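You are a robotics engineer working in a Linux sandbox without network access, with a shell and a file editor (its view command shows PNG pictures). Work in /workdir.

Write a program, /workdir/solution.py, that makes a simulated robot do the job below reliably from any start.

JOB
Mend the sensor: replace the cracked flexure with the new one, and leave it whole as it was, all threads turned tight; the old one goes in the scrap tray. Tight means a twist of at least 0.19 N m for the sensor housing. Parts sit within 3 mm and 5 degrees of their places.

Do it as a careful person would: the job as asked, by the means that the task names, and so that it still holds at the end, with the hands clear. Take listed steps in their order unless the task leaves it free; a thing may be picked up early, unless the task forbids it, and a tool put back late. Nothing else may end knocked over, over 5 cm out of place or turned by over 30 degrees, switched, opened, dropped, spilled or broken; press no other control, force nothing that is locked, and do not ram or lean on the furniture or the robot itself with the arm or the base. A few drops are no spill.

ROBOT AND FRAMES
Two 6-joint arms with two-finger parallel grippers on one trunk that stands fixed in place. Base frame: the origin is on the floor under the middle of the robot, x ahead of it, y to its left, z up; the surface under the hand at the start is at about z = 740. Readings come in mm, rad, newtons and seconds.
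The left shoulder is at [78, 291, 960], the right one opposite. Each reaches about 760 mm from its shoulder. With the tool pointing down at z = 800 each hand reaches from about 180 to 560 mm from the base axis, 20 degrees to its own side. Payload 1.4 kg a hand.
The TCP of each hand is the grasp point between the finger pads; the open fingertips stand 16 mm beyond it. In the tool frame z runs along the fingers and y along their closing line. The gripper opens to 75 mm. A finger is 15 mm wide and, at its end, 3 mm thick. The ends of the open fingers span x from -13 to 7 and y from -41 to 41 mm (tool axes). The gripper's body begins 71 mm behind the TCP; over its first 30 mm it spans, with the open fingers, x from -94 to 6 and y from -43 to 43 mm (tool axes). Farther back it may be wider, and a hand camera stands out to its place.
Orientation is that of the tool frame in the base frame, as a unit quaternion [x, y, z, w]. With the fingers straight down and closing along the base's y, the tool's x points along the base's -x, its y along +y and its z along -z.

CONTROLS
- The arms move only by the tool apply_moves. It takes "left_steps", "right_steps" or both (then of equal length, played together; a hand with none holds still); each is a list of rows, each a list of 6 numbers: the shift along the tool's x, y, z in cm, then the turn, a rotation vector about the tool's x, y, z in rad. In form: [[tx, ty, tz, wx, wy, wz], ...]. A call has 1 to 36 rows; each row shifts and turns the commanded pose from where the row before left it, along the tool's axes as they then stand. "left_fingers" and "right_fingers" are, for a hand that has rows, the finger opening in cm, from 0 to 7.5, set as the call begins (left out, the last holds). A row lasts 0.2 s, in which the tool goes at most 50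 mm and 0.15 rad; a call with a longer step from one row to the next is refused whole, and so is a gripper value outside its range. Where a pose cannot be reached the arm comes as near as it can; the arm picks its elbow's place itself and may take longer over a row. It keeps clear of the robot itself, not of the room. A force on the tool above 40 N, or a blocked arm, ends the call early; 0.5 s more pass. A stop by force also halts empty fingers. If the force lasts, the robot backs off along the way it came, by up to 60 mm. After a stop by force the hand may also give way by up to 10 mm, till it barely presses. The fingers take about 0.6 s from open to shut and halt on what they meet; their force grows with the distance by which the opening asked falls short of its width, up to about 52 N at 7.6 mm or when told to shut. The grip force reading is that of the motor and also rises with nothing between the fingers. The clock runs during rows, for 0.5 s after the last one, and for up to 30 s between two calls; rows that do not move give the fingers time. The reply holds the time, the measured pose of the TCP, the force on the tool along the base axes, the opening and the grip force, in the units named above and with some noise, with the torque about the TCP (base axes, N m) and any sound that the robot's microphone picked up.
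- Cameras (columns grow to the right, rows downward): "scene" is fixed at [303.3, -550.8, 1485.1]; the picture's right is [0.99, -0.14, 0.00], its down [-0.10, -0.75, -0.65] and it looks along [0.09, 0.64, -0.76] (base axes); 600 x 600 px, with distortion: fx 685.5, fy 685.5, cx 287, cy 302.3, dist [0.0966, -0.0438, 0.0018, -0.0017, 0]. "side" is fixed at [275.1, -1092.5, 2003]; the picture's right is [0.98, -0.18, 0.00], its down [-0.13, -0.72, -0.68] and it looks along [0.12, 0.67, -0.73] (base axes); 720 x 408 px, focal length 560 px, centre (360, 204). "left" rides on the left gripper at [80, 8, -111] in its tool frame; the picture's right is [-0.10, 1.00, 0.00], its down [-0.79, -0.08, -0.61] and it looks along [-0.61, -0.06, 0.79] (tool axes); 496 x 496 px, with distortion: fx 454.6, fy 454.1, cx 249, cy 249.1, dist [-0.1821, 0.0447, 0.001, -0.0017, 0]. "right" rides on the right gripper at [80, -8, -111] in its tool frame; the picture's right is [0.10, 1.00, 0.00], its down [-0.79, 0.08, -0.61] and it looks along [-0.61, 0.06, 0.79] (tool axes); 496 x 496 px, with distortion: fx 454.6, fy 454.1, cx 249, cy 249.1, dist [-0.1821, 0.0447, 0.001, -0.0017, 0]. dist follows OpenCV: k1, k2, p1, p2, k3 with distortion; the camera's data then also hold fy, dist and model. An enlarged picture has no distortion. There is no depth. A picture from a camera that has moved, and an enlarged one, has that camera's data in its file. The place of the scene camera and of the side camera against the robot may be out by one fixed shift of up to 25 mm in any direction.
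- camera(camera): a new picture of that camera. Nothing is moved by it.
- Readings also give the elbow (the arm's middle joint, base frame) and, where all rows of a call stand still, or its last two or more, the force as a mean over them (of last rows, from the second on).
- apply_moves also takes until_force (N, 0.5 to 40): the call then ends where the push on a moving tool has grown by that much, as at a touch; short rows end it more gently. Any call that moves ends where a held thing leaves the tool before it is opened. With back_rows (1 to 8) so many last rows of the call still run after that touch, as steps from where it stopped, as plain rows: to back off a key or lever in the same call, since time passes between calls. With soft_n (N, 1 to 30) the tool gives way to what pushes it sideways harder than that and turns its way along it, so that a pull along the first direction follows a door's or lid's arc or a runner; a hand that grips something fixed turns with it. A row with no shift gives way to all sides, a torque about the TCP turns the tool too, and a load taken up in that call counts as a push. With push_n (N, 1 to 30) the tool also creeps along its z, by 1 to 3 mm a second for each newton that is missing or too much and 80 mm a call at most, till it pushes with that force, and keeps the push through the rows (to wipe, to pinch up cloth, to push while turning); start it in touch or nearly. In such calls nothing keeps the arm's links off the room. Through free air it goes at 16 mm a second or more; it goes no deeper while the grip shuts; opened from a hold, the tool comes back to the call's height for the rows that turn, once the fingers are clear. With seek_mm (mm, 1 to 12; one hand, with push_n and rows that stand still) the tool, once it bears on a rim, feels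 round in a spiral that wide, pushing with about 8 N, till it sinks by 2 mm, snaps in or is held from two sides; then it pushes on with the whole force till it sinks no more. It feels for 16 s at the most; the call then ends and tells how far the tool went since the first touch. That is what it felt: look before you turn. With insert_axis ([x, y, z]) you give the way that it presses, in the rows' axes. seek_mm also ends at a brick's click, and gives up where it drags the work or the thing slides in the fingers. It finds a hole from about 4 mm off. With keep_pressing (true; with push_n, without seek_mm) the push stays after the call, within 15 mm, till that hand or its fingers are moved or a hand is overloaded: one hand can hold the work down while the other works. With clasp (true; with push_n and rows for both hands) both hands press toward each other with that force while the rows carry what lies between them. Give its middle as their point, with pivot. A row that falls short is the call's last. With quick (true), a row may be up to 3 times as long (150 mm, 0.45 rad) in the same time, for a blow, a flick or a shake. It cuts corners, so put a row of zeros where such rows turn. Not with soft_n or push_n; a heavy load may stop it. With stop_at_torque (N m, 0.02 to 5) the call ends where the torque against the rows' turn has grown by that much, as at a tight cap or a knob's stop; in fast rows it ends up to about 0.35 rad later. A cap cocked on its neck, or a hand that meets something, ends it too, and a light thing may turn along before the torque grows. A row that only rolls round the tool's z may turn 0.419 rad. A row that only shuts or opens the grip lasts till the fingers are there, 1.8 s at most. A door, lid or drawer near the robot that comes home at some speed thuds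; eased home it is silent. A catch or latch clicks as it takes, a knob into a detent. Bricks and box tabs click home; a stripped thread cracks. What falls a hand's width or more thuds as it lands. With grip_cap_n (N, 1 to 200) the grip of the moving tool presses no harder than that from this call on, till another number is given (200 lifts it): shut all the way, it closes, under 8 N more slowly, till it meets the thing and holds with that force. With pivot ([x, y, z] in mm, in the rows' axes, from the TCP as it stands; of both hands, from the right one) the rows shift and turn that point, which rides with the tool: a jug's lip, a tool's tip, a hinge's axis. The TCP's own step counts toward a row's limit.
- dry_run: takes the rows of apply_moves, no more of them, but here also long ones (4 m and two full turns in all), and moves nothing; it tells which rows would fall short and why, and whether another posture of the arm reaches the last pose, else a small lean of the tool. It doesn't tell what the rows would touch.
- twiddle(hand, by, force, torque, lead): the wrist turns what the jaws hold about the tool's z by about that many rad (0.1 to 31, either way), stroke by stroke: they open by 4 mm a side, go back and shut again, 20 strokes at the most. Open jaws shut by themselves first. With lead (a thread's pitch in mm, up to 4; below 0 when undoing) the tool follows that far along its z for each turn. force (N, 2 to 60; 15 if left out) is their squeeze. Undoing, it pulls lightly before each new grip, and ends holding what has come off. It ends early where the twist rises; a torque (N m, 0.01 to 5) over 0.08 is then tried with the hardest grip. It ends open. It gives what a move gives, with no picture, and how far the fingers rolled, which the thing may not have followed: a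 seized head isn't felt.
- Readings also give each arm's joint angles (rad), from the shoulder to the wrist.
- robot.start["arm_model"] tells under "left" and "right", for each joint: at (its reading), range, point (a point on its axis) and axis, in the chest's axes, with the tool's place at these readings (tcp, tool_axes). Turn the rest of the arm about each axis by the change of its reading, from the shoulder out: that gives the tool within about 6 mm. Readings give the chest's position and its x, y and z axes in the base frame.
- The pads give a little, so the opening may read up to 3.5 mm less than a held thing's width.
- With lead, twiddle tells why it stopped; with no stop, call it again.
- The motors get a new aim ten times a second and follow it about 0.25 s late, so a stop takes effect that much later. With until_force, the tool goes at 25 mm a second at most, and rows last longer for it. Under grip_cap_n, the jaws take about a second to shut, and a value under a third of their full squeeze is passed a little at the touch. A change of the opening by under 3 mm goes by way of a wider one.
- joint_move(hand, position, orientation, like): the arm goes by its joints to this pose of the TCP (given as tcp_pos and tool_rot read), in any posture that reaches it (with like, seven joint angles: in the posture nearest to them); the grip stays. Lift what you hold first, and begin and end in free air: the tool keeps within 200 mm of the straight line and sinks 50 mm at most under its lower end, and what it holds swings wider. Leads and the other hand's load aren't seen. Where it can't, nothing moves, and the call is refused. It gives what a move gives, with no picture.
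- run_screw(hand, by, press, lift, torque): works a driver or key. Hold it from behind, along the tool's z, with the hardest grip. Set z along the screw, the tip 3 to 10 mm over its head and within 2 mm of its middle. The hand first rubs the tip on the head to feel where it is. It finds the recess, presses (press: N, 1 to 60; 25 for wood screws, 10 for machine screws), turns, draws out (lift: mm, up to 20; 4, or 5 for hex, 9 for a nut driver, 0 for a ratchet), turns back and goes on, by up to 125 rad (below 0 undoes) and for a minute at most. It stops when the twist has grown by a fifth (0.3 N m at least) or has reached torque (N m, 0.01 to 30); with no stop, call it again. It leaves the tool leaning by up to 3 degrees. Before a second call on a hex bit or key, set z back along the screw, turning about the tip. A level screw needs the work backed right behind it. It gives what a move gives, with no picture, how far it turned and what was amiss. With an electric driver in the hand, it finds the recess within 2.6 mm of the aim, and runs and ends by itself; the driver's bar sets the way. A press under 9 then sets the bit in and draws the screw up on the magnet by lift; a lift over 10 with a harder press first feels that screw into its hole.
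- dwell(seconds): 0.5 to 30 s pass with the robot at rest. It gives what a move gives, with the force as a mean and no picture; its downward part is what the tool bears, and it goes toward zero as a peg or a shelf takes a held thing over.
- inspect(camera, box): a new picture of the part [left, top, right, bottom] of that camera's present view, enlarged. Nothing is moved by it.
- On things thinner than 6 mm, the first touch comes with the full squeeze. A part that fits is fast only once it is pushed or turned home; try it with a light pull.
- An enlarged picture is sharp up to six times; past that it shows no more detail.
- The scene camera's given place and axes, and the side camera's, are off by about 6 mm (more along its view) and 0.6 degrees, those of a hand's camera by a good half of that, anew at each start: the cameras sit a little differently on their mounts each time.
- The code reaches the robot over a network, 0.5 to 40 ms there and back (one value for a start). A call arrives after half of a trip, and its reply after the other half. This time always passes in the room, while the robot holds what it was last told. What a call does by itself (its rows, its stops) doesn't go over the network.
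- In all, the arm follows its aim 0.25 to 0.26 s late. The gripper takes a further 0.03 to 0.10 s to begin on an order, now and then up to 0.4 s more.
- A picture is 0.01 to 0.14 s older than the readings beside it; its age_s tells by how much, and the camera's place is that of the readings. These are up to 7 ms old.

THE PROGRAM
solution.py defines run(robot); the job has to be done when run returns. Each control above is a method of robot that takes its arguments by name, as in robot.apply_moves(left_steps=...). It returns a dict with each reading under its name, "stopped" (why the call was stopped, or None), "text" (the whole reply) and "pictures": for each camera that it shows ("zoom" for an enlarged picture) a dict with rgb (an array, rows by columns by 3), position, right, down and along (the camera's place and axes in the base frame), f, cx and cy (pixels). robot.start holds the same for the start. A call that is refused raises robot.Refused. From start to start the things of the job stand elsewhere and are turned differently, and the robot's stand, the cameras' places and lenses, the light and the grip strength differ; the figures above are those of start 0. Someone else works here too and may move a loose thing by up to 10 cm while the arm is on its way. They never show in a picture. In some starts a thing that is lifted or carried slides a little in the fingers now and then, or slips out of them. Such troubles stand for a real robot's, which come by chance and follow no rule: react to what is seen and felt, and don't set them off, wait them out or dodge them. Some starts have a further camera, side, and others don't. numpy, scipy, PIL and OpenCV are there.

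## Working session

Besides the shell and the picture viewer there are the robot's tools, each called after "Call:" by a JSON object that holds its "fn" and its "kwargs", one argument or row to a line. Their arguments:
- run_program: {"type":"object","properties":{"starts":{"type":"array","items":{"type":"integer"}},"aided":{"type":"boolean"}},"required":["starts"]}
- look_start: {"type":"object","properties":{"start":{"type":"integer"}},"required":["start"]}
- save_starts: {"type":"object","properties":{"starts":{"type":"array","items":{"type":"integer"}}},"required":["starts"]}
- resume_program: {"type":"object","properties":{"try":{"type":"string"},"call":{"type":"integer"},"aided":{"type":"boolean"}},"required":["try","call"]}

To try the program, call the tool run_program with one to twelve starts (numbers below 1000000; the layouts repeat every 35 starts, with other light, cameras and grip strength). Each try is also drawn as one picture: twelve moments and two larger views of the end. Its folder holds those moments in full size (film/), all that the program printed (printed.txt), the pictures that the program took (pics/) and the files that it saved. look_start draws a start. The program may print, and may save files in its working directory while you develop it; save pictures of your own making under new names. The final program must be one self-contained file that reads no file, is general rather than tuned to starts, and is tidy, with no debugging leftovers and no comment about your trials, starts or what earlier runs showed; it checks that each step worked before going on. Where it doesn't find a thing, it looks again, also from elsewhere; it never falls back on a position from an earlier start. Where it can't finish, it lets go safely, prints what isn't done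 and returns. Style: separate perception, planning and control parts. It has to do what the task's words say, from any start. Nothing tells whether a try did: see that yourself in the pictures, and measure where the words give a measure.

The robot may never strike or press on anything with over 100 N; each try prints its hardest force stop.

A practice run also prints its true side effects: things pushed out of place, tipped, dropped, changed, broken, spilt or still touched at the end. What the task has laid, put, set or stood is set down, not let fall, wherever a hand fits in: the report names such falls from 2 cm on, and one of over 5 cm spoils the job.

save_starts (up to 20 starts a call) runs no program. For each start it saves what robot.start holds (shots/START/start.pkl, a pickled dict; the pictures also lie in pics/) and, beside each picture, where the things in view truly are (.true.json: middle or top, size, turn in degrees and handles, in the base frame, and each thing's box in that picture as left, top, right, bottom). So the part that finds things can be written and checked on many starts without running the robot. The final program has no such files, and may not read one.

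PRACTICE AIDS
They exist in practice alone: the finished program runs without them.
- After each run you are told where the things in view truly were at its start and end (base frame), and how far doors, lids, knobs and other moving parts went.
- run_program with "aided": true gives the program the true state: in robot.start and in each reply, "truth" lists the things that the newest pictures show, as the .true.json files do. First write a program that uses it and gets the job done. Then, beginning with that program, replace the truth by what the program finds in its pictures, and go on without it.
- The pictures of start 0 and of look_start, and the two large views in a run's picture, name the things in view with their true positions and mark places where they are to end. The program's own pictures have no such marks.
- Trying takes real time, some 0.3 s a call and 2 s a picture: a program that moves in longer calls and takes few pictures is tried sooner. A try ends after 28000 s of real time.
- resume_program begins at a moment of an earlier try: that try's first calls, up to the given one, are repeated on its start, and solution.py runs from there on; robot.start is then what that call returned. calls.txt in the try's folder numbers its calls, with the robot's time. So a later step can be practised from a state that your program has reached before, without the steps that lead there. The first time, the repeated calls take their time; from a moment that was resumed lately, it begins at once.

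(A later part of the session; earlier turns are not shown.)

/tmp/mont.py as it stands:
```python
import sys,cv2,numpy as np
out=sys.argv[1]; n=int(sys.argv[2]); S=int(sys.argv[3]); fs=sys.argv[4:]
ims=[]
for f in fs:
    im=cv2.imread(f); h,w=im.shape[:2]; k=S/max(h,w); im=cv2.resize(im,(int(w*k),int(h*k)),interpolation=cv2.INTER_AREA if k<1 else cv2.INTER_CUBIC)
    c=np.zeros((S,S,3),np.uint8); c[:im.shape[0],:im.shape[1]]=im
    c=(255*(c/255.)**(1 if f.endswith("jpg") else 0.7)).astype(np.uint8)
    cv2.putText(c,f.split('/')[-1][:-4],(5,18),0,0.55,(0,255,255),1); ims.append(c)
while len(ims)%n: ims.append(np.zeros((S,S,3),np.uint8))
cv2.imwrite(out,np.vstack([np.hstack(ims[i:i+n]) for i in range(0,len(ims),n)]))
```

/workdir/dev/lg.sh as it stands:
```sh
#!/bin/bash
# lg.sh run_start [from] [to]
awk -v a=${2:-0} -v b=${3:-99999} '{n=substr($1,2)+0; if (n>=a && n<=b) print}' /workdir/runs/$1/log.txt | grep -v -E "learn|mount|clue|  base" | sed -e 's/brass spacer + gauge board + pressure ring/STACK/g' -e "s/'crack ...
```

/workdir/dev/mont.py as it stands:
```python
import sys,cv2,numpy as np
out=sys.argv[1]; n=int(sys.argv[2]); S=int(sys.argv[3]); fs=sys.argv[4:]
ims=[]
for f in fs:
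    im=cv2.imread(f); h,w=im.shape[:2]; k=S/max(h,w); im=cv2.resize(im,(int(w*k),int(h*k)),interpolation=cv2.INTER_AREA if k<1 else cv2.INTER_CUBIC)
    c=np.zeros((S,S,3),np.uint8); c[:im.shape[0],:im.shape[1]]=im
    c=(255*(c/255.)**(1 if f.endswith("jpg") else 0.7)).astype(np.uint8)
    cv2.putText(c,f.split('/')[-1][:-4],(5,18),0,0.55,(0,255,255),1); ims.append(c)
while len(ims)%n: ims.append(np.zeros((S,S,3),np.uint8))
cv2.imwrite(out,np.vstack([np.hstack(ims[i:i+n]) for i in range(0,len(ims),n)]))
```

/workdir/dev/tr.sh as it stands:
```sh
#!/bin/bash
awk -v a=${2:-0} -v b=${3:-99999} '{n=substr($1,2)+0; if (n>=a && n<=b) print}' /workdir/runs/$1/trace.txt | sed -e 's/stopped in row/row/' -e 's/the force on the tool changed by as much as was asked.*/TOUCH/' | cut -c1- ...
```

View /workdir/runs/019_start2/film.png

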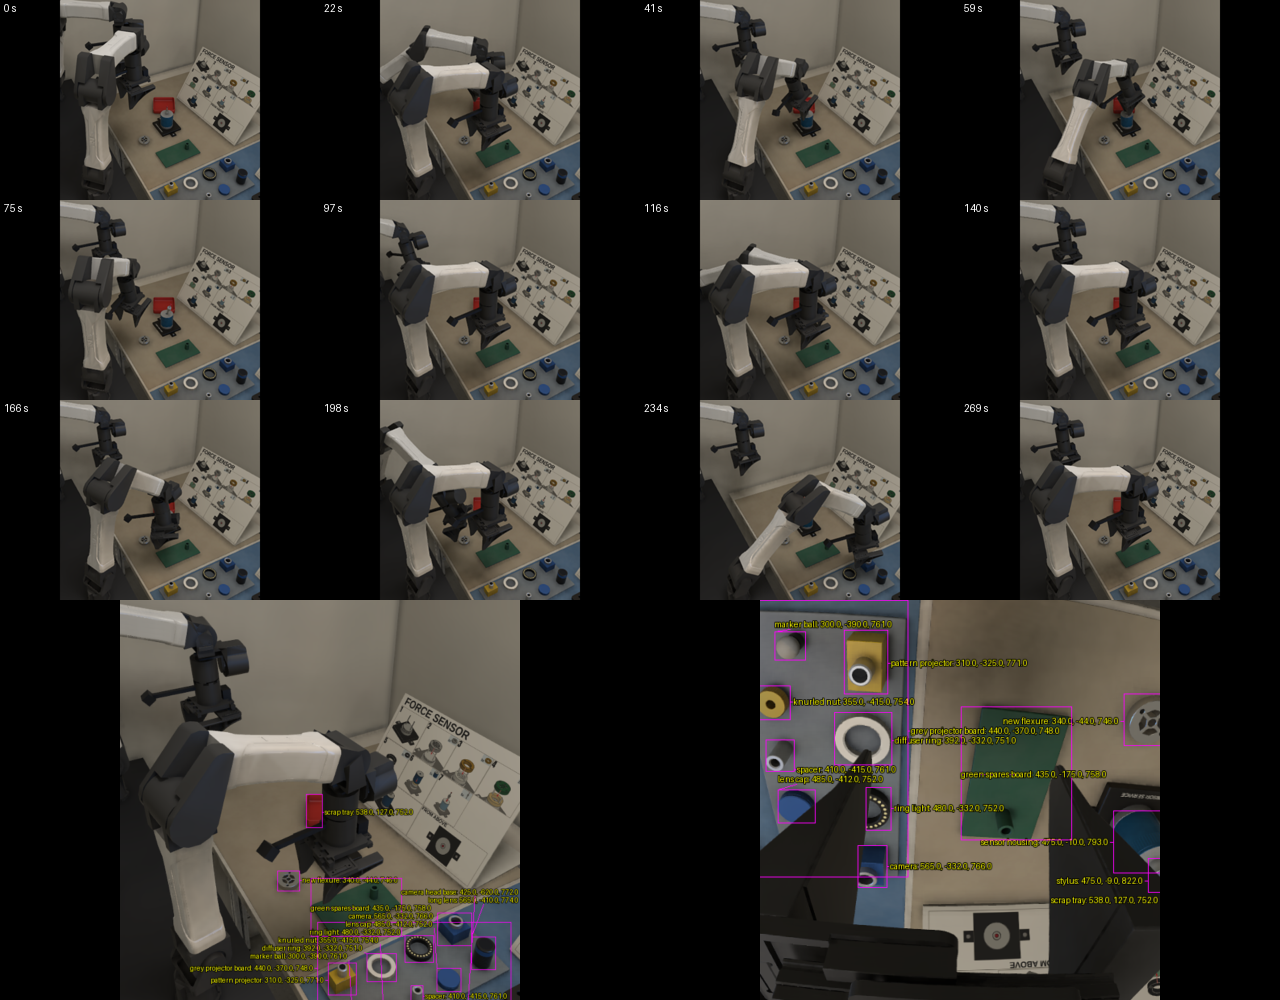

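```bash
cd /workdir && W=190 dev/lg.sh 019_start3 95 260 | grep -v -E "viewpoint" | head -90; dev/tr.sh 019_start2 120 | grep -E "row|reach"; dev/tr.sh 019_start3 | grep -E "reach"
```

```text
[99 176s 259] stroke 17.51 -0.07 TRUTH [375.0, 40.0, 797.0] yaw -172.0 tilt 0
[100 177s 261] pull -0.39
[109 196s 294] stroke 21.01 -0.06 TRUTH [376.0, 40.0, 803.0] yaw 28.0 tilt 1
[110 198s 303] pull 10.28
[111 201s 311] === STEP [OLD+3] [('new flexure', ([263.4,  36.6, 738.2])), ('stylus', ([ 393.7, -119.9,  746.2]))] ['housing', None]
[111 201s 311] site housing 100.00 None
[111 201s 311] site housing 1.70 ('table', ([325.26, 171.95, 740.  ]), (0.0))
[114 205s 317]   hold housing 0.96 131 [ 1.47  0.46 -1.24 -0.68  0.13  0.14]
[116 208s 322] lowered 0.19 [ 0.46 -0.82  0.19 -0.23 -0.32 -0.39]
[119 211s 326]   observe housing 0.82 157 [-0.05 -0.05 -0.15  0.46  0.47  0.48] TRUTH [319.0, 165.0, 769.0] yaw 28.0 tilt 0 mine [326.  170.8 769.2] yaw 0 lean 0.3
[119 211s 326] === STEP [OLD+3] [('new flexure', ([263.4,  36.6, 738.2])), ('stylus', ([ 393.7, -119.9,  746.2])), ('housing', ([326. , 170.9, 740. ]))] [None, None]
[119 211s 327] grasp STACK 3.36 left
[129 227s 344] at grasp [ 0.25 -0.62 -0.2   0.06 -0.11  0.16]
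[131 232s 360] === STEP ['cracked flexure'] [('new flexure', ([263.4,  36.6, 738.2])), ('stylus', ([ 393.7, -119.9,  746.2])), ('housing', ([326. , 170.9, 740. ]))] ['STACK', None]
[131 232s 360] site STACK 100.00 None
[131 232s 360] site STACK 2.68 ('table', ([500.26, 131.95, 740.  ]), (0.3490658503988659))
[134 236s 376]   hold STACK 0.74 145 [ 0.13  0.11 -1.01 -0.08 -0.79  0.22]
[136 239s 389] lowered 0.92 [-2.52 -1.84  0.92 -0.24  0.45 -0.02]
[139 243s 396]   observe STACK 0.82 235 [-0.12  1.12 -0.23  0.48  0.02 -0.39] TRUTH [489.0, 119.0, 745.0] yaw -71.0 tilt 0 mine [497.5 131.1 745.7] yaw 20 lean 0.5
[139 243s 396] === STEP ['cracked flexure'] [('new flexure', ([263.4,  36.6, 738.2])), ('stylus', ([ 393.7, -119.9,  746.2])), ('housing', ([326. , 170.9, 740. ])), ('STACK', ([497.5, 131.1,
[139 243s 396] grasp cracked flexure 100.00 None
[139 243s 396] grasp cracked flexure 3.36 left
[149 257s 410] at grasp [ 1.93 -0.88  1.85  0.06  0.02 -0.15]
[151 263s 416] === STEP [] [('new flexure', ([263.4,  36.6, 738.2])), ('stylus', ([ 393.7, -119.9,  746.2])), ('housing', ([326. , 170.9, 740. ])), ('STACK', ([497.5, 131.1, 740.7]))] ['crac
[151 263s 416] site cracked flexure 100.00 None
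[151 263s 416] site cracked flexure 2.52 ('table', ([510.26,  31.95, 740.  ]), (0.0))
[154 266s 422]   hold cracked flexure 0.95 209 [-0.3  -0.17  0.12  0.01 -0.39 -0.29]
[156 269s 425] lowered 1.23 [-0.17  0.11  1.23 -0.05  0.18 -0.26]
[159 272s 429]   observe cracked flexure 0.94 237 [ 0.09 -1.17  0.19 -0.   -0.64  0.09] TRUTH [500.0, 21.0, 746.0] yaw -92.0 tilt 0 mine [510.1  30.9 747.4] yaw -0 lean 0.5
[159 272s 429] === STEP [] [('new flexure', ([263.4,  36.6, 738.2])), ('stylus', ([ 393.7, -119.9,  746.2])), ('housing', ([326. , 170.9, 740. ])), ('STACK', ([497.5, 131.1, 740.7])), ('crac
[159 272s 430] grasp cracked flexure 100.00 None
[159 272s 430] grasp cracked flexure 3.76 left
[162 276s 435]   observe cracked flexure 0.98 249 [ 2.78  2.03 -1.14  0.3  -0.36  0.39] TRUTH [500.0, 21.0, 746.0] yaw -92.0 tilt 0 mine [512.8  32.9 746.3] yaw 0 lean 0.9
[164 278s 439]   observe cracked flexure 0.92 235 [ 0.21  1.11 -0.2   0.09 -0.12  1.04] TRUTH [500.0, 21.0, 746.0] yaw -92.0 tilt 0 mine [513.   34.  746.1] yaw 1 lean 1.0
[166 280s 442]   observe cracked flexure 0.93 237 [-0.76 -0.16  0.66  0.06  0.22 -1.09] TRUTH [500.0, 21.0, 746.0] yaw -92.0 tilt 0 mine [512.3  33.8 746.7] yaw 0 lean 0.8
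[169 284s 444] at grasp [-0.35  0.03 -0.9  -0.07  0.04  0.04]
[171 288s 449] === STEP [] [('new flexure', ([263.4,  36.6, 738.2])), ('stylus', ([ 393.7, -119.9,  746.2])), ('housing', ([326. , 170.9, 740. ])), ('STACK', ([497.5, 131.1, 740.7]))] ['crac
[171 288s 449] site cracked flexure 100.00 None
[171 288s 449] site cracked flexure 2.51 ('table', ([510.26,  31.95, 740.  ]), (0.0))
[174 290s 452]   hold cracked flexure 0.93 206 [ 0.78 -0.16 -0.17  0.11 -0.13  0.15]
[176 293s 454] lowered 0.38 [ 0.49  0.25  0.38 -0.11 -0.05  0.29]
[179 296s 458]   observe cracked flexure 0.91 233 [-0.93 -2.28  0.49  0.44 -0.94  0.47] TRUTH [497.0, 19.0, 746.0] yaw -92.0 tilt 0 mine [509.7  29.9 746.9] yaw 1 lean 1.0
[179 296s 458] === STEP [] [('new flexure', ([263.4,  36.6, 738.2])), ('stylus', ([ 393.7, -119.9,  746.2])), ('housing', ([326. , 170.9, 740. ])), ('STACK', ([497.5, 131.1, 740.7])), ('crac
[179 296s 458] grasp cracked flexure 100.00 None
[179 296s 459] grasp cracked flexure 3.76 left
[182 299s 461]   observe cracked flexure 0.93 237 [ 0.43  1.14 -1.19  0.09  0.23  0.41] TRUTH [497.0, 19.0, 746.0] yaw -92.0 tilt 0 mine [510.2  31.  745.7] yaw 1 lean 0.9
[184 301s 464]   observe cracked flexure 0.91 231 [ 0.38  1.06  0.36 -0.1  -0.07 -0.09] TRUTH [497.0, 19.0, 746.0] yaw -92.0 tilt 0 mine [510.5  32.1 746. ] yaw 1 lean 0.9
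[186 303s 466]   observe cracked flexure 0.94 238 [-0.67 -0.31  0.84  0.07  0.38 -0.42] TRUTH [497.0, 19.0, 746.0] yaw -92.0 tilt 0 mine [509.9  31.8 746.9] yaw 1 lean 0.6
[189 306s 468] at grasp [-0.88  0.55  0.05 -0.06  0.39 -0.14]
[191 310s 472] === STEP [] [('new flexure', ([263.4,  36.6, 738.2])), ('stylus', ([ 393.7, -119.9,  746.2])), ('housing', ([326. , 170.9, 740. ])), ('STACK', ([497.5, 131.1, 740.7]))] ['crac
[191 310s 472] site cracked flexure 100.00 None
[191 310s 472] site cracked flexure 2.51 ('table', ([510.26,  31.95, 740.  ]), (0.0))
[194 313s 475]   hold cracked flexure 0.93 204 [ 0.37 -0.11 -0.08  0.18 -0.24  0.17]
[196 316s 478] lowered 0.57 [-0.44 -0.88  0.57 -0.18 -0.23 -0.07]
[199 319s 481]   observe cracked flexure 0.93 238 [-0.48 -2.36  0.38  0.37 -0.75 -0.33] TRUTH [497.0, 18.0, 746.0] yaw -92.0 tilt 0 mine [509.3  28.6 747. ] yaw -0 lean 1.0
[199 319s 481] === STEP [] [('new flexure', ([263.4,  36.6, 738.2])), ('stylus', ([ 393.7, -119.9,  746.2])), ('housing', ([326. , 170.9, 740. ])), ('STACK', ([497.5, 131.1, 740.7])), ('crac
[199 319s 481] grasp cracked flexure 100.00 None
[199 319s 481] grasp cracked flexure 3.76 left
[202 321s 484]   observe cracked flexure 0.93 237 [ 0.37  0.54 -0.44  0.08  0.14  0.7 ] TRUTH [497.0, 18.0, 746.0] yaw -92.0 tilt 0 mine [509.7  29.2 746.5] yaw 0 lean 0.9
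[204 324s 487]   observe cracked flexure 0.94 239 [ 0.66  2.03 -0.5  -0.06 -0.14  0.05] TRUTH [497.0, 18.0, 746.0] yaw -92.0 tilt 0 mine [510.4  31.2 746. ] yaw 0 lean 1.0
[206 326s 489]   observe cracked flexure 0.95 241 [-0.5  -0.24  0.19  0.15  0.15 -0.48] TRUTH [497.0, 18.0, 746.0] yaw -92.0 tilt 0 mine [509.9  30.9 746.2] yaw -0 lean 0.9
[209 329s 491] at grasp [ 1.03  0.23 -0.39 -0.25 -0.4  -0.01]
[211 333s 494] === STEP [] [('new flexure', ([263.4,  36.6, 738.2])), ('stylus', ([ 393.7, -119.9,  746.2])), ('housing', ([326. , 170.9, 740. ])), ('STACK', ([497.5, 131.1, 740.7]))] ['crac
[211 333s 494] site cracked flexure 100.00 None
[211 333s 494] site cracked flexure 2.51 ('table', ([510.26,  31.95, 740.  ]), (0.0))
[214 335s 497]   hold cracked flexure 0.92 204 [ 0.32 -0.14 -0.61  0.41 -0.03  0.11]
[216 338s 500] lowered 0.65 [ 0.89 -1.52  0.65 -0.24 -0.05  0.29]
[219 341s 502]   observe cracked flexure 0.93 235 [-1.36 -2.46  0.33  0.4  -0.91 -0.35] TRUTH [498.0, 17.0, 746.0] yaw -92.0 tilt 0 mine [509.7  27.9 747. ] yaw -0 lean 1.0
[219 341s 502] === STEP [] [('new flexure', ([263.4,  36.6, 738.2])), ('stylus', ([ 393.7, -119.9,  746.2])), ('housing', ([326. , 170.9, 740. ])), ('STACK', ([497.5, 131.1, 740.7])), ('crac
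[219 341s 503] grasp cracked flexure 100.00 None
[219 341s 503] grasp cracked flexure 3.76 left
[222 344s 506]   observe cracked flexure 0.95 241 [ 0.76  0.5  -1.23  0.26  0.1   0.47] TRUTH [498.0, 17.0, 746.0] yaw -92.0 tilt 0 mine [510.5  28.4 745.7] yaw 0 lean 1.0
[224 347s 509]   observe cracked flexure 0.93 238 [ 0.84  1.7   0.12 -0.09 -0.13  0.04] TRUTH [498.0, 17.0, 746.0] yaw -92.0 tilt 0 mine [511.3  30.1 745.9] yaw 0 lean 1.0
[226 349s 511]   observe cracked flexure 0.93 238 [-0.92 -0.12  1.07  0.01  0.29 -0.22] TRUTH [498.0, 17.0, 746.0] yaw -92.0 tilt 0 mine [510.4  30.  746.9] yaw 0 lean 0.8
[227 350s 512] at grasp [ 0.13  0.85  0.59 -0.14 -0.13 -0.2 ]
[229 354s 515] === STEP [] [('new flexure', ([263.4,  36.6, 738.2])), ('stylus', ([ 393.7, -119.9,  746.2])), ('housing', ([326. , 170.9, 740. ])), ('STACK', ([497.5, 131.1, 740.7]))] ['crac
[229 354s 515] site cracked flexure 100.00 None
[229 354s 516] site cracked flexure 2.51 ('table', ([510.26,  31.95, 740.  ]), (0.0))
[232 356s 519]   hold cracked flexure 0.93 210 [ 0.34 -0.18 -0.26  0.43 -0.28  0.14]
[234 359s 522] lowered 1.90 [ 0.59 -0.03  1.9  -0.28 -0.28  0.33]
[237 362s 525]   observe cracked flexure 0.93 238 [-0.43 -1.29 -0.58  0.43 -0.63  0.16] TRUTH [498.0, 20.0, 746.0] yaw -92.0 tilt 0 mine [510.4  30.5 747.3] yaw 0 lean 0.9
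[237 362s 525] === STEP [] [('new flexure', ([263.4,  36.6, 738.2])), ('stylus', ([ 393.7, -119.9,  746.2])), ('housing', ([326. , 170.9, 740. ])), ('STACK', ([497.5, 131.1, 740.7])), ('crac
[237 362s 525] grasp cracked flexure 100.00 None
[237 362s 526] grasp cracked flexure 3.76 left
[240 366s 531]   observe cracked flexure 0.96 246 [ 0.65  1.59 -2.11  0.2   0.04  0.25] TRUTH [498.0, 20.0, 746.0] yaw -92.0 tilt 0 mine [511.1  32.1 745.2] yaw 1 lean 0.9
[242 368s 534]   observe cracked flexure 0.90 229 [ 1.02  1.01  0.49  0.05 -0.32  0.67] TRUTH [498.0, 20.0, 746.0] yaw -92.0 tilt 0 mine [512.1  33.1 745.7] yaw 1 lean 1.2
[244 370s 536]   observe cracked flexure 0.90 229 [-0.98 -0.65  0.79  0.02  0.37 -0.61] TRUTH [498.0, 20.0, 746.0] yaw -92.0 tilt 0 mine [511.1  32.5 746.5] yaw 1 lean 0.9
[245 372s 537] at grasp [ 0.85  0.36 -0.88  0.19 -0.35  0.31]
[247 376s 542] === STEP [] [('new flexure', ([263.4,  36.6, 738.2])), ('stylus', ([ 393.7, -119.9,  746.2])), ('housing', ([326. , 170.9, 740. ])), ('STACK', ([497.5, 131.1, 740.7]))] ['crac
[247 376s 542] site cracked flexure 100.00 None
[193 266s] r n=13 fingers=7.5 p=[488.1 -56.6 871.1] lag=[  -3.2 -111.2   23.9  -20.5    1.3    0.9] yaw=61 F=[-6.4, -3.7, -1.0] T=[-0.15, 0.02, 0.04] gap=74.9 row 12 (right hand): the force on the tool passed its limit at 46 N (th
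[54 80s] l n=4  p=[ 382.9 -118.5  822.6] lag=[ 11.6  -1.1 -32.4   0.9   0.    0.1] yaw=-9 F=[0.5, -0.8, -1.9] T=[-0.03, 0.0, -0.01] gap=34.0  left hand out of reach, approached as far as the arm can: row 2 (row 2: the arm would me
[56 81s] l n=16 fingers=7.5 p=[ 382.9 -119.2  833.1] lag=[  -2.6 -158.   -31.4    5.5  -10.4  -70.2] yaw=-9 F=[-1.9, 4.6, -1.6] T=[-0.03, -0.01, -0.01] gap=74.9  left hand out of reach, approached as far as the arm can: row 1 (row
```

```bash
cd /workdir && python dev/mont.py /tmp/m.png 2 700 runs/019_start0/dbg/0104*observe* runs/019_start0/dbg/0153*holdmiss* runs/019_start2/dbg/0047*lost* runs/019_start2/dbg/0049*  runs/019_start2/dbg/0050*base*
```

```text
[ WARN:0@0.103] global loadsave.cpp:275 findDecoder imread_('runs/019_start2/dbg/0049*'): can't open/read file: check file path/integrity
Traceback (most recent call last):
  File "/workdir/dev/mont.py", line 5, in <module>
    im=cv2.imread(f); h,w=im.shape[:2]; k=S/max(h,w); im=cv2.resize(im,(int(w*k),int(h*k)),interpolation=cv2.INTER_AREA if k<1 else cv2.INTER_CUBIC)
                          ^^^^^^^^
AttributeError: 'NoneType' object has no attribute 'shape'
```

```bash
cd /workdir && ls && wc -l src/* && cat b.sh && cat src/a_geometry.py src/b_parts.py
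```

```text
__pycache__
b.sh
dev
old
pics
runs
shots
solution.py
src
start0
  303 src/a_geometry.py
  110 src/b_parts.py
  407 src/c_vision.py
  181 src/d_control.py
  251 src/e_planning.py
  234 src/f_scout.py
  380 src/g_job.py
   68 src/z_debug.py
 1934 total
#!/bin/bash
# ./b.sh [state.pkl]  : development build;  ./b.sh final : tidy build
cd /workdir
if [ "$1" = final ]; then cat src/[a-y]_*.py | grep -v '#D$' | sed 's/  #F$//' > solution.py
else cat src/[a-z]_*.py | grep -v '#F$' > solution.py; [ -n "$1" ] && echo "RESUME = '/workdir/$1'" >> solution.py; fi
python -m py_compile solution.py && wc -l solution.py; python -m pyflakes solution.py 2>/dev/null | head
"""Mend the force sensor: take it apart, swap the flexure, put it together again.

Lengths are in mm, angles in rad, poses are 4 x 4 matrices. The work frame is the
robot's base frame, pinned to the sensor's base plate as the hand cameras see it.
"""
import copy
import itertools

import cv2
import numpy as np
from scipy.spatial.transform import Rotation


class Trouble(Exception):
    """A step did not work."""


class Moved(Trouble):
    """A thing is not where the plan took it to be."""


# ======================================================================== geometry

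UP = np.array([0.0, 0.0, 1.0])
MIDDLE = np.array([400.0, 0.0, 800.0])  # of the space that the hands work in


def rot(w):
    return Rotation.from_rotvec(w).as_matrix()


def rotvec(R):
    return Rotation.from_matrix(R).as_rotvec()


def pose(p=(0, 0, 0), R=np.eye(3)):
    T = np.eye(4)
    T[:3, :3], T[:3, 3] = R, p
    return T


def upright(p, yaw=0.0):
    return pose(p, rot(yaw * UP))


def inv(T):
    return pose(-T[:3, :3].T @ T[:3, 3], T[:3, :3].T)


def apply(T, points):
    return np.asarray(points, float) @ T[:3, :3].T + T[:3, 3]


def unit(v):
    return v / np.maximum(np.linalg.norm(v, axis=-1, keepdims=True), 1e-12)


def norm(v):
    return float(np.linalg.norm(v))


def wrap(angle, period=2 * np.pi):
    return (angle + period / 2) % period - period / 2


def yaw_of(T):
    return np.arctan2(-T[..., 0, 1], T[..., 1, 1])


def lean_of(T):
    return np.arccos(np.clip(T[2, 2], -1, 1))


def apart(A, B):
    """Level distance between two poses."""
    return norm(A[:2, 3] - B[:2, 3])


def raised(T, dz):
    return pose(dz * UP) @ T


def at_height(T, z):
    return raised(T, z - T[2, 3])


def levelled(T, pivot):
    """T, set upright by a turn about its point pivot."""
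    return upright(apply(T, pivot), yaw_of(T)) @ pose(-np.array(pivot, float))


def backed(T, distance):
    """The tool pose T, drawn back along the fingers."""
    return T @ pose(-distance * UP)


def spun(T, angle):
    """T, turned about its own z."""
    return T @ upright((0, 0, 0), angle)


def offset(A, B):
    """Shift and turn that lead from pose A to pose B, in the work frame's axes."""
    return np.r_[B[:3, 3] - A[:3, 3], rotvec(B[:3, :3] @ A[:3, :3].T)]


def displaced(T, d):
    T = np.array(T, float)
    T[..., :3, 3] += d[..., :3]
    T[..., :3, :3] = rot(d[..., 3:]) @ T[..., :3, :3]
    return T


def line(A, B, pace, turn=0.12):
    """Poses along the straight way from A to B, at most pace mm and turn rad apart."""
    way = offset(A, B)
    count = int(max(1, np.ceil(norm(way[:3]) / pace), np.ceil(norm(way[3:]) / turn)))
    return [displaced(A, way * k / count) for k in range(1, count + 1)]


def tool_pose(p, yaw, pitch=0.0):
    """Fingers down, closing line level; pitch leans the fingertips away from the camera."""
    return pose(p, rot(yaw * UP) @ rot([0, -pitch, 0]) @ np.diag([-1.0, 1.0, -1.0]))


def circle(radius, count):
    a = (np.arange(count) + 0.5) * 2 * np.pi / count
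    return radius * np.c_[np.cos(a), np.sin(a), 0 * a]


def slab(start, way, low, high):
    way = np.where(np.abs(way) < 1e-9, 1e-9, way)
    a, b = (low - start) / way, (high - start) / way
    return np.minimum(a, b), np.maximum(a, b)


def across(points, out, eye):
    """Normals of a level edge that are square to the line of sight; out is its normal in the level."""
    N = unit(np.cross(np.cross(UP, out), points - eye))
    return N * np.sign((N * out).sum(1))[:, None]


class Box:
    """A flat block with rounded edges."""

    def __init__(self, low, high, bevel=0.0):
        self.low, self.high, self.bevel = np.array(low, float), np.array(high, float), bevel
        self.top = self.high[2]

    def beside(self, points):
        """Level distance of points from the solid, below zero within its outline."""
        x, y = (np.maximum(self.low[k] - points[..., k], points[..., k] - self.high[k]) for k in (0, 1))
        return np.hypot(np.maximum(x, 0), np.maximum(y, 0)) + np.minimum(np.maximum(x, y), 0)

    def entry(self, eye, ways, grow=0.0):
        """Where each ray eye + t * way enters the solid (inf if it misses)."""
        a, b = slab(eye, ways, self.low - grow, self.high + grow)
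        return np.where(a.max(1) < b.min(1), a.max(1), np.inf)

    def outline(self, eye, step=2.5):
        """Points and outward normals of the outline as seen from eye."""
        low, high, points, normals = self.low + self.bevel, self.high - self.bevel, [], []
        for k, sign in itertools.product((0, 1), (-1, 1)):
            along = np.arange(self.low[1 - k] + 2, self.high[1 - k] - 1.99, step)
            P = np.zeros((len(along), 3))
            P[:, 1 - k], P[:, k] = along, high[k] if sign > 0 else low[k]
            P[:, 2] = low[2] if (eye[k] - P[0, k]) * sign > 0 else high[2]
            N = across(P, np.tile(sign * np.eye(3)[k], (len(P), 1)), eye)
            points.append(P + self.bevel * N)
            normals.append(N)
        return np.vstack(points), np.vstack(normals)


class Cylinder:
    """An upright cylinder."""

    def __init__(self, radius, low, high, xy=(0, 0)):
        self.radius, self.low, self.high, self.xy = radius, low, high, np.array(xy, float)
        self.top = high

    def shifted(self, dz):
        return type(self)(self.radius, self.low + dz, self.high + dz, self.xy)

    def hull(self, grow=0.0):
        rim = circle(self.radius + grow, 16)
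        return np.vstack([rim + [*self.xy, self.low - grow], rim + [*self.xy, self.high + grow]])

    def beside(self, points):
        return np.hypot(points[..., 0] - self.xy[0], points[..., 1] - self.xy[1]) - self.radius

    def entry(self, eye, ways, grow=0.0):
        o = eye[:2] - self.xy
        A, B = np.maximum((ways[:, :2] ** 2).sum(1), 1e-12), ways[:, :2] @ o
        D = B * B - A * (o @ o - (self.radius + grow) ** 2)
        root = np.sqrt(np.maximum(D, 0))
        a, b = slab(eye[2], ways[:, 2], self.low - grow, self.high + grow)
        a, b = np.maximum(a, (-B - root) / A), np.minimum(b, (root - B) / A)
        return np.where((D > 0) & (a < b), a, np.inf)

    def rims(self):
        """Heights of the round edges that are wide enough to be seen."""
        return (self.high - 0.2, self.low + 0.2) if self.radius > 3 else ()

    def sides(self, eye, step=2.0):
        """Points and outward normals of the two straight outlines."""
        o = eye[:2] - self.xy
        z = np.arange(self.low + 1, self.high - 0.99, step) if norm(o) > 1.05 * self.radius else np.zeros(0)
        half = np.arccos(min(1.0, self.radius / max(norm(o), 1e-9)))
        a = np.repeat(np.arctan2(o[1], o[0]) + np.array([-half, half]), len(z))
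        N = np.c_[np.cos(a), np.sin(a), 0 * a]
        return N * self.radius + np.c_[np.tile(self.xy, (len(a), 1)), np.tile(z, 2)], N


class Ball(Cylinder):
    """The ball that fills a cylinder as high as it is wide."""

    @property
    def centre(self):
        return np.r_[self.xy, self.low + self.radius]

    def entry(self, eye, ways, grow=0.0):
        t = ways @ (self.centre - eye) / (ways ** 2).sum(1)
        depth = (self.radius + grow) ** 2 - ((eye + t[:, None] * ways - self.centre) ** 2).sum(1)
        return np.where(depth > 0, t - np.sqrt(np.abs(depth) / (ways ** 2).sum(1)), np.inf)

    def rims(self):
        return ()

    def sides(self, eye, step=1.0):
        way = unit(eye - self.centre)
        level = unit(np.cross(UP + 1e-6, way))
        N = circle(1.0, int(2 * np.pi * self.radius / step)) @ np.array([level, np.cross(way, level), way])
        return self.centre + self.radius * N, N


def in_sight(points, eye, solids, grow=0.0, reach=1.0):
    """Which points no solid hides; with reach=inf, which have none behind them either."""
    free = np.ones(len(points), bool)
    for solid in solids:
        free &= solid.entry(eye, points - eye, grow) >= reach
    return free


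class Chain:
    """Kinematics of one arm."""

    def __init__(self, start, side):
        model = start["arm_model"][side]
        chest = pose(start["chest position"], np.array(start["chest axes"]).T)
        self.used = [k for k, axis in enumerate(model["axis"]) if norm(axis) > 0.5]
        self.at, self.limits = np.array(model["at"])[self.used], np.array(model["range"])[self.used]
        self.points = apply(chest, np.array(model["point"])[self.used])
        self.axes = unit(np.array(model["axis"])[self.used] @ chest[:3, :3].T)
        self.tool = chest @ pose(model["tcp"], rot(rotvec(np.array(model["tool_axes"]).T)))
        self.sense, self.shoulder = np.sign(self.axes[0, 2]), self.points[0]

    def forward(self, q):
        """Tool axes, tool place and Jacobian for each row of joint angles."""
        R, shift, axes, points = np.tile(np.eye(3), (len(q), 1, 1)), np.zeros((len(q), 3)), [], []
        for k in range(6):
            axes.append(R @ self.axes[k])
            points.append(R @ self.points[k] + shift)
            R = R @ rot((q[:, k] - self.at[k])[:, None] * self.axes[k])
            shift = points[-1] - R @ self.points[k]
        p, axes, points = R @ self.tool[:3, 3] + shift, np.stack(axes, 1), np.stack(points, 1)
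        jacobian = np.concatenate([np.cross(axes, p[:, None] - points), axes], 2).transpose(0, 2, 1)
        return R @ self.tool[:3, :3], p, jacobian

    def bearing(self, points):
        way = points - self.shoulder
        return np.arctan2(way[..., 1], way[..., 0])

    def inverse(self, poses, near=None):
        """Joint angles for each pose, and how far they miss it."""
        if near is None:
            bearing = self.bearing(poses[:, :3, 3])
            q = np.tile([0, 0.7, 1.3, 1.1, 1.57, 0], (len(poses), 1))
            q[:, 0], q[:, 5] = self.sense * bearing, self.sense * wrap(bearing - yaw_of(poses))
        else:
            q = near.copy()
        weight = np.array([1, 1, 1, 200, 200, 200.0])
        for _ in range(9 if near is None else 4):
            R, p, J = self.forward(q)
            turn = rotvec(poses[:, :3, :3] @ R.transpose(0, 2, 1))
            miss, J = np.c_[poses[:, :3, 3] - p, turn] * weight, J * weight[:, None]
            Jt = J.transpose(0, 2, 1)
            step = np.linalg.solve(Jt @ J + 30 * np.eye(6), Jt @ miss[..., None])[..., 0]
            q += step / np.maximum(1, np.abs(step).max(1, keepdims=True) / 0.4)
            q[:, 2] = np.maximum(q[:, 2], 0.3)
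        return q, np.linalg.norm(miss, axis=1)

    def margin(self, q):
        """Distance of the nearest joint from its limit, or of the elbow from nearly straight."""
        low = np.where(np.arange(6) == 2, 0.4, self.limits[:, 0])
        return np.minimum(q - low, self.limits[:, 1] - q).min(1)

    def sensitivity(self, q):
        """How offsets of the joints, of the tool and of the arm's foot displace the tool."""
        R, p, J = self.forward(q)
        tool, foot = np.zeros((len(q), 6, 6)), np.tile(np.eye(6), (len(q), 1, 1))
        tool[:, :3, :3] = tool[:, 3:, 3:] = R
        foot[:, :3, 3:] = np.cross(np.eye(3), p[:, None] - MIDDLE).transpose(0, 2, 1)
        return np.concatenate([J, tool, foot], 2)


# =========================================================================== things

TABLE = 740.0
PIN_SPACING = 19.7
PIN_TOP = 76.0
THREAD_LENGTH, LEAD = 4.6, 1.5 / (2 * np.pi)  # LEAD: the housing's rise for each rad


def round_mark(radius, z, xy=(0, 0)):
    """Points and outward normals of a level circle."""
    out = circle(1.0, int(np.clip(radius * 3, 14, 80)))
    return out * radius + [*xy, z], out


def polygon_mark(corners, z, step=1.8):
    """Points and outward normals of a level polygon whose corners go round to the left."""
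    corners, points, normals = np.c_[corners, np.full(len(corners), z)], [], []
    for a, b in zip(corners, np.roll(corners, -1, 0)):
        count = max(1, int(norm(b - a) / step))
        points.append(a + (np.arange(count)[:, None] + 0.5) / count * (b - a))
        normals.append(np.tile(unit(np.cross(b - a, UP)), (count, 1)))
    return np.vstack(points), np.vstack(normals)


def joined(marks):
    return np.vstack([m[0] for m in marks]), np.vstack([m[1] for m in marks])


def rectangle(x, y, centre=(0, 0)):
    return np.array([(x, y), (-x, y), (-x, -y), (x, -y)]) + centre


class Part:
    """A part of the sensor, with its origin in the middle of its underside.

    seat is its height over the table when fitted, body the cylinder that the fingers take,
    tip how high over the origin the fingertips end, marks the edges on the body's top.
    """

    def __init__(self, name, seat, colour, body, marks, tip=3.3, more=(), pinned=False):
        self.name, self.seat, self.colour, self.body, self.tip, self.pinned = name, seat, colour, body, tip, pinned
        self.solids, self.marks = [body, *more], marks
        self.height = max(solid.high for solid in self.solids)


def ring(name, seat, colour, height, bore, pattern=()):
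    holes = [round_mark(2.65, height, (0, side * PIN_SPACING)) for side in (-1, 1)]
    marks = [round_mark(bore, height), *holes, *(polygon_mark(corners, height) for corners in pattern)]
    return Part(name, seat, colour, Cylinder(25.15, 0, height), marks, pinned=True)


WINDOW = np.array([(7.3, 1.9), (14.6, 1.9), (10.6, 10.6), (1.9, 14.6), (1.9, 7.3)])
WINDOWS = [WINDOW @ rot(k * np.pi / 2 * UP)[:2, :2] for k in range(4)]
GAUGES = [rectangle(2, 3, centre) for centre in rectangle(10.5, 5)]

OLD = ring("cracked flexure", 32, "warm", 12, 4.45, WINDOWS)
NEW = ring("new flexure", 32, "plain", 12, 4.45, WINDOWS)
SPACER = ring("brass spacer", 44, "warm", 10, 14.0)
GAUGE = ring("gauge board", 54, "green", 12, 7.2, GAUGES)
CLAMP = ring("pressure ring", 66, "plain", 10.4, 14.0)
HOUSING = Part("housing", 24, "blue", Cylinder(29.3, 0, 58.3), [round_mark(5.6, 58.3)], tip=33)
RUBY = Ball(3.7, 84.1, 91.5)
STYLUS = Part("stylus", 36, "red", Cylinder(9, 46.4, 62), [], tip=49.5,
              more=[Cylinder(4, 0, 46.4), Cylinder(2, 62, 84.5), RUBY])
AS_FOUND = [OLD, SPACER, GAUGE, CLAMP, HOUSING, STYLUS]
MENDED = [NEW, SPACER, GAUGE, CLAMP, HOUSING, STYLUS]

# The base's frame lies on the table, with y through its two tabs and its two pins.
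PLATE = [Box((-50, -50, 0), (50, 50, 11.8), 0.9), Box((-11.85, 45, 0), (11.85, 72.65, 3.7), 0.6),
         Box((-11.85, -72.65, 0), (11.85, -45, 3.7), 0.6)]
PLATE_OUTLINE = [(50, -50), (50, 50), (12, 50), (12, 72.5), (-12, 72.5), (-12, 50),
                 (-50, 50), (-50, -50), (-12, -50), (-12, -72.5), (12, -72.5), (12, -50)]
COLLAR = Cylinder(29.2, 12, 24)
BOSS = Cylinder(25.5, 24, 31.6)
PINS = [Cylinder(2, 32, PIN_TOP - 2, (0, side * PIN_SPACING)) for side in (-1, 1)]

TRAY_FLOOR, TRAY_WALL = 4.0, 25.0
TRAY = [Box((-55, -55, 0), (55, 55, TRAY_FLOOR)),
        Box((-55, -55, 0), (-51, 55, TRAY_WALL)), Box((51, -55, 0), (55, 55, TRAY_WALL)),
        Box((-55, -55, 0), (55, -51, TRAY_WALL)), Box((-55, 51, 0), (55, 55, TRAY_WALL))]
SPARES = Box((-85, -45, 0), (85, 45, 6))
SOCKET, SOCKET_BORE = Cylinder(8.5, 6, 36, (45, 0)), 4.9


def stacked(parts, origin):
    """The solids and marks of parts that sit as in the sensor, measured from the height origin."""
    if HOUSING in parts:
        parts = parts[parts.index(HOUSING):]
    solids = [solid.shifted(part.seat - origin) for part in parts for solid in part.solids]
    marks = [(P + (part.seat - origin) * UP, out) for part in parts for P, out in part.marks]
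    return solids, marks


class Pile:
    """One part, or several on top of each other. T is the pose of the lowest (None if it is lost),
    depth how far the pile must rise to come free of what it sits in.
    """

    def __init__(self, parts, T, depth=0.0):
        self.parts, self.T, self.depth, self.foot = list(parts), T, depth, parts[0]
        self.solids, self.marks = stacked(self.parts, self.foot.seat)
        self.height = max(solid.high for solid in self.solids)
        self.width = 2 * self.foot.body.radius
        self.opening = min(75.0, self.width + 16)
        self.name = " + ".join(part.name for part in parts)

    def hull(self, grow=0.0):
        return np.vstack([solid.hull(grow) for solid in self.solids])
```

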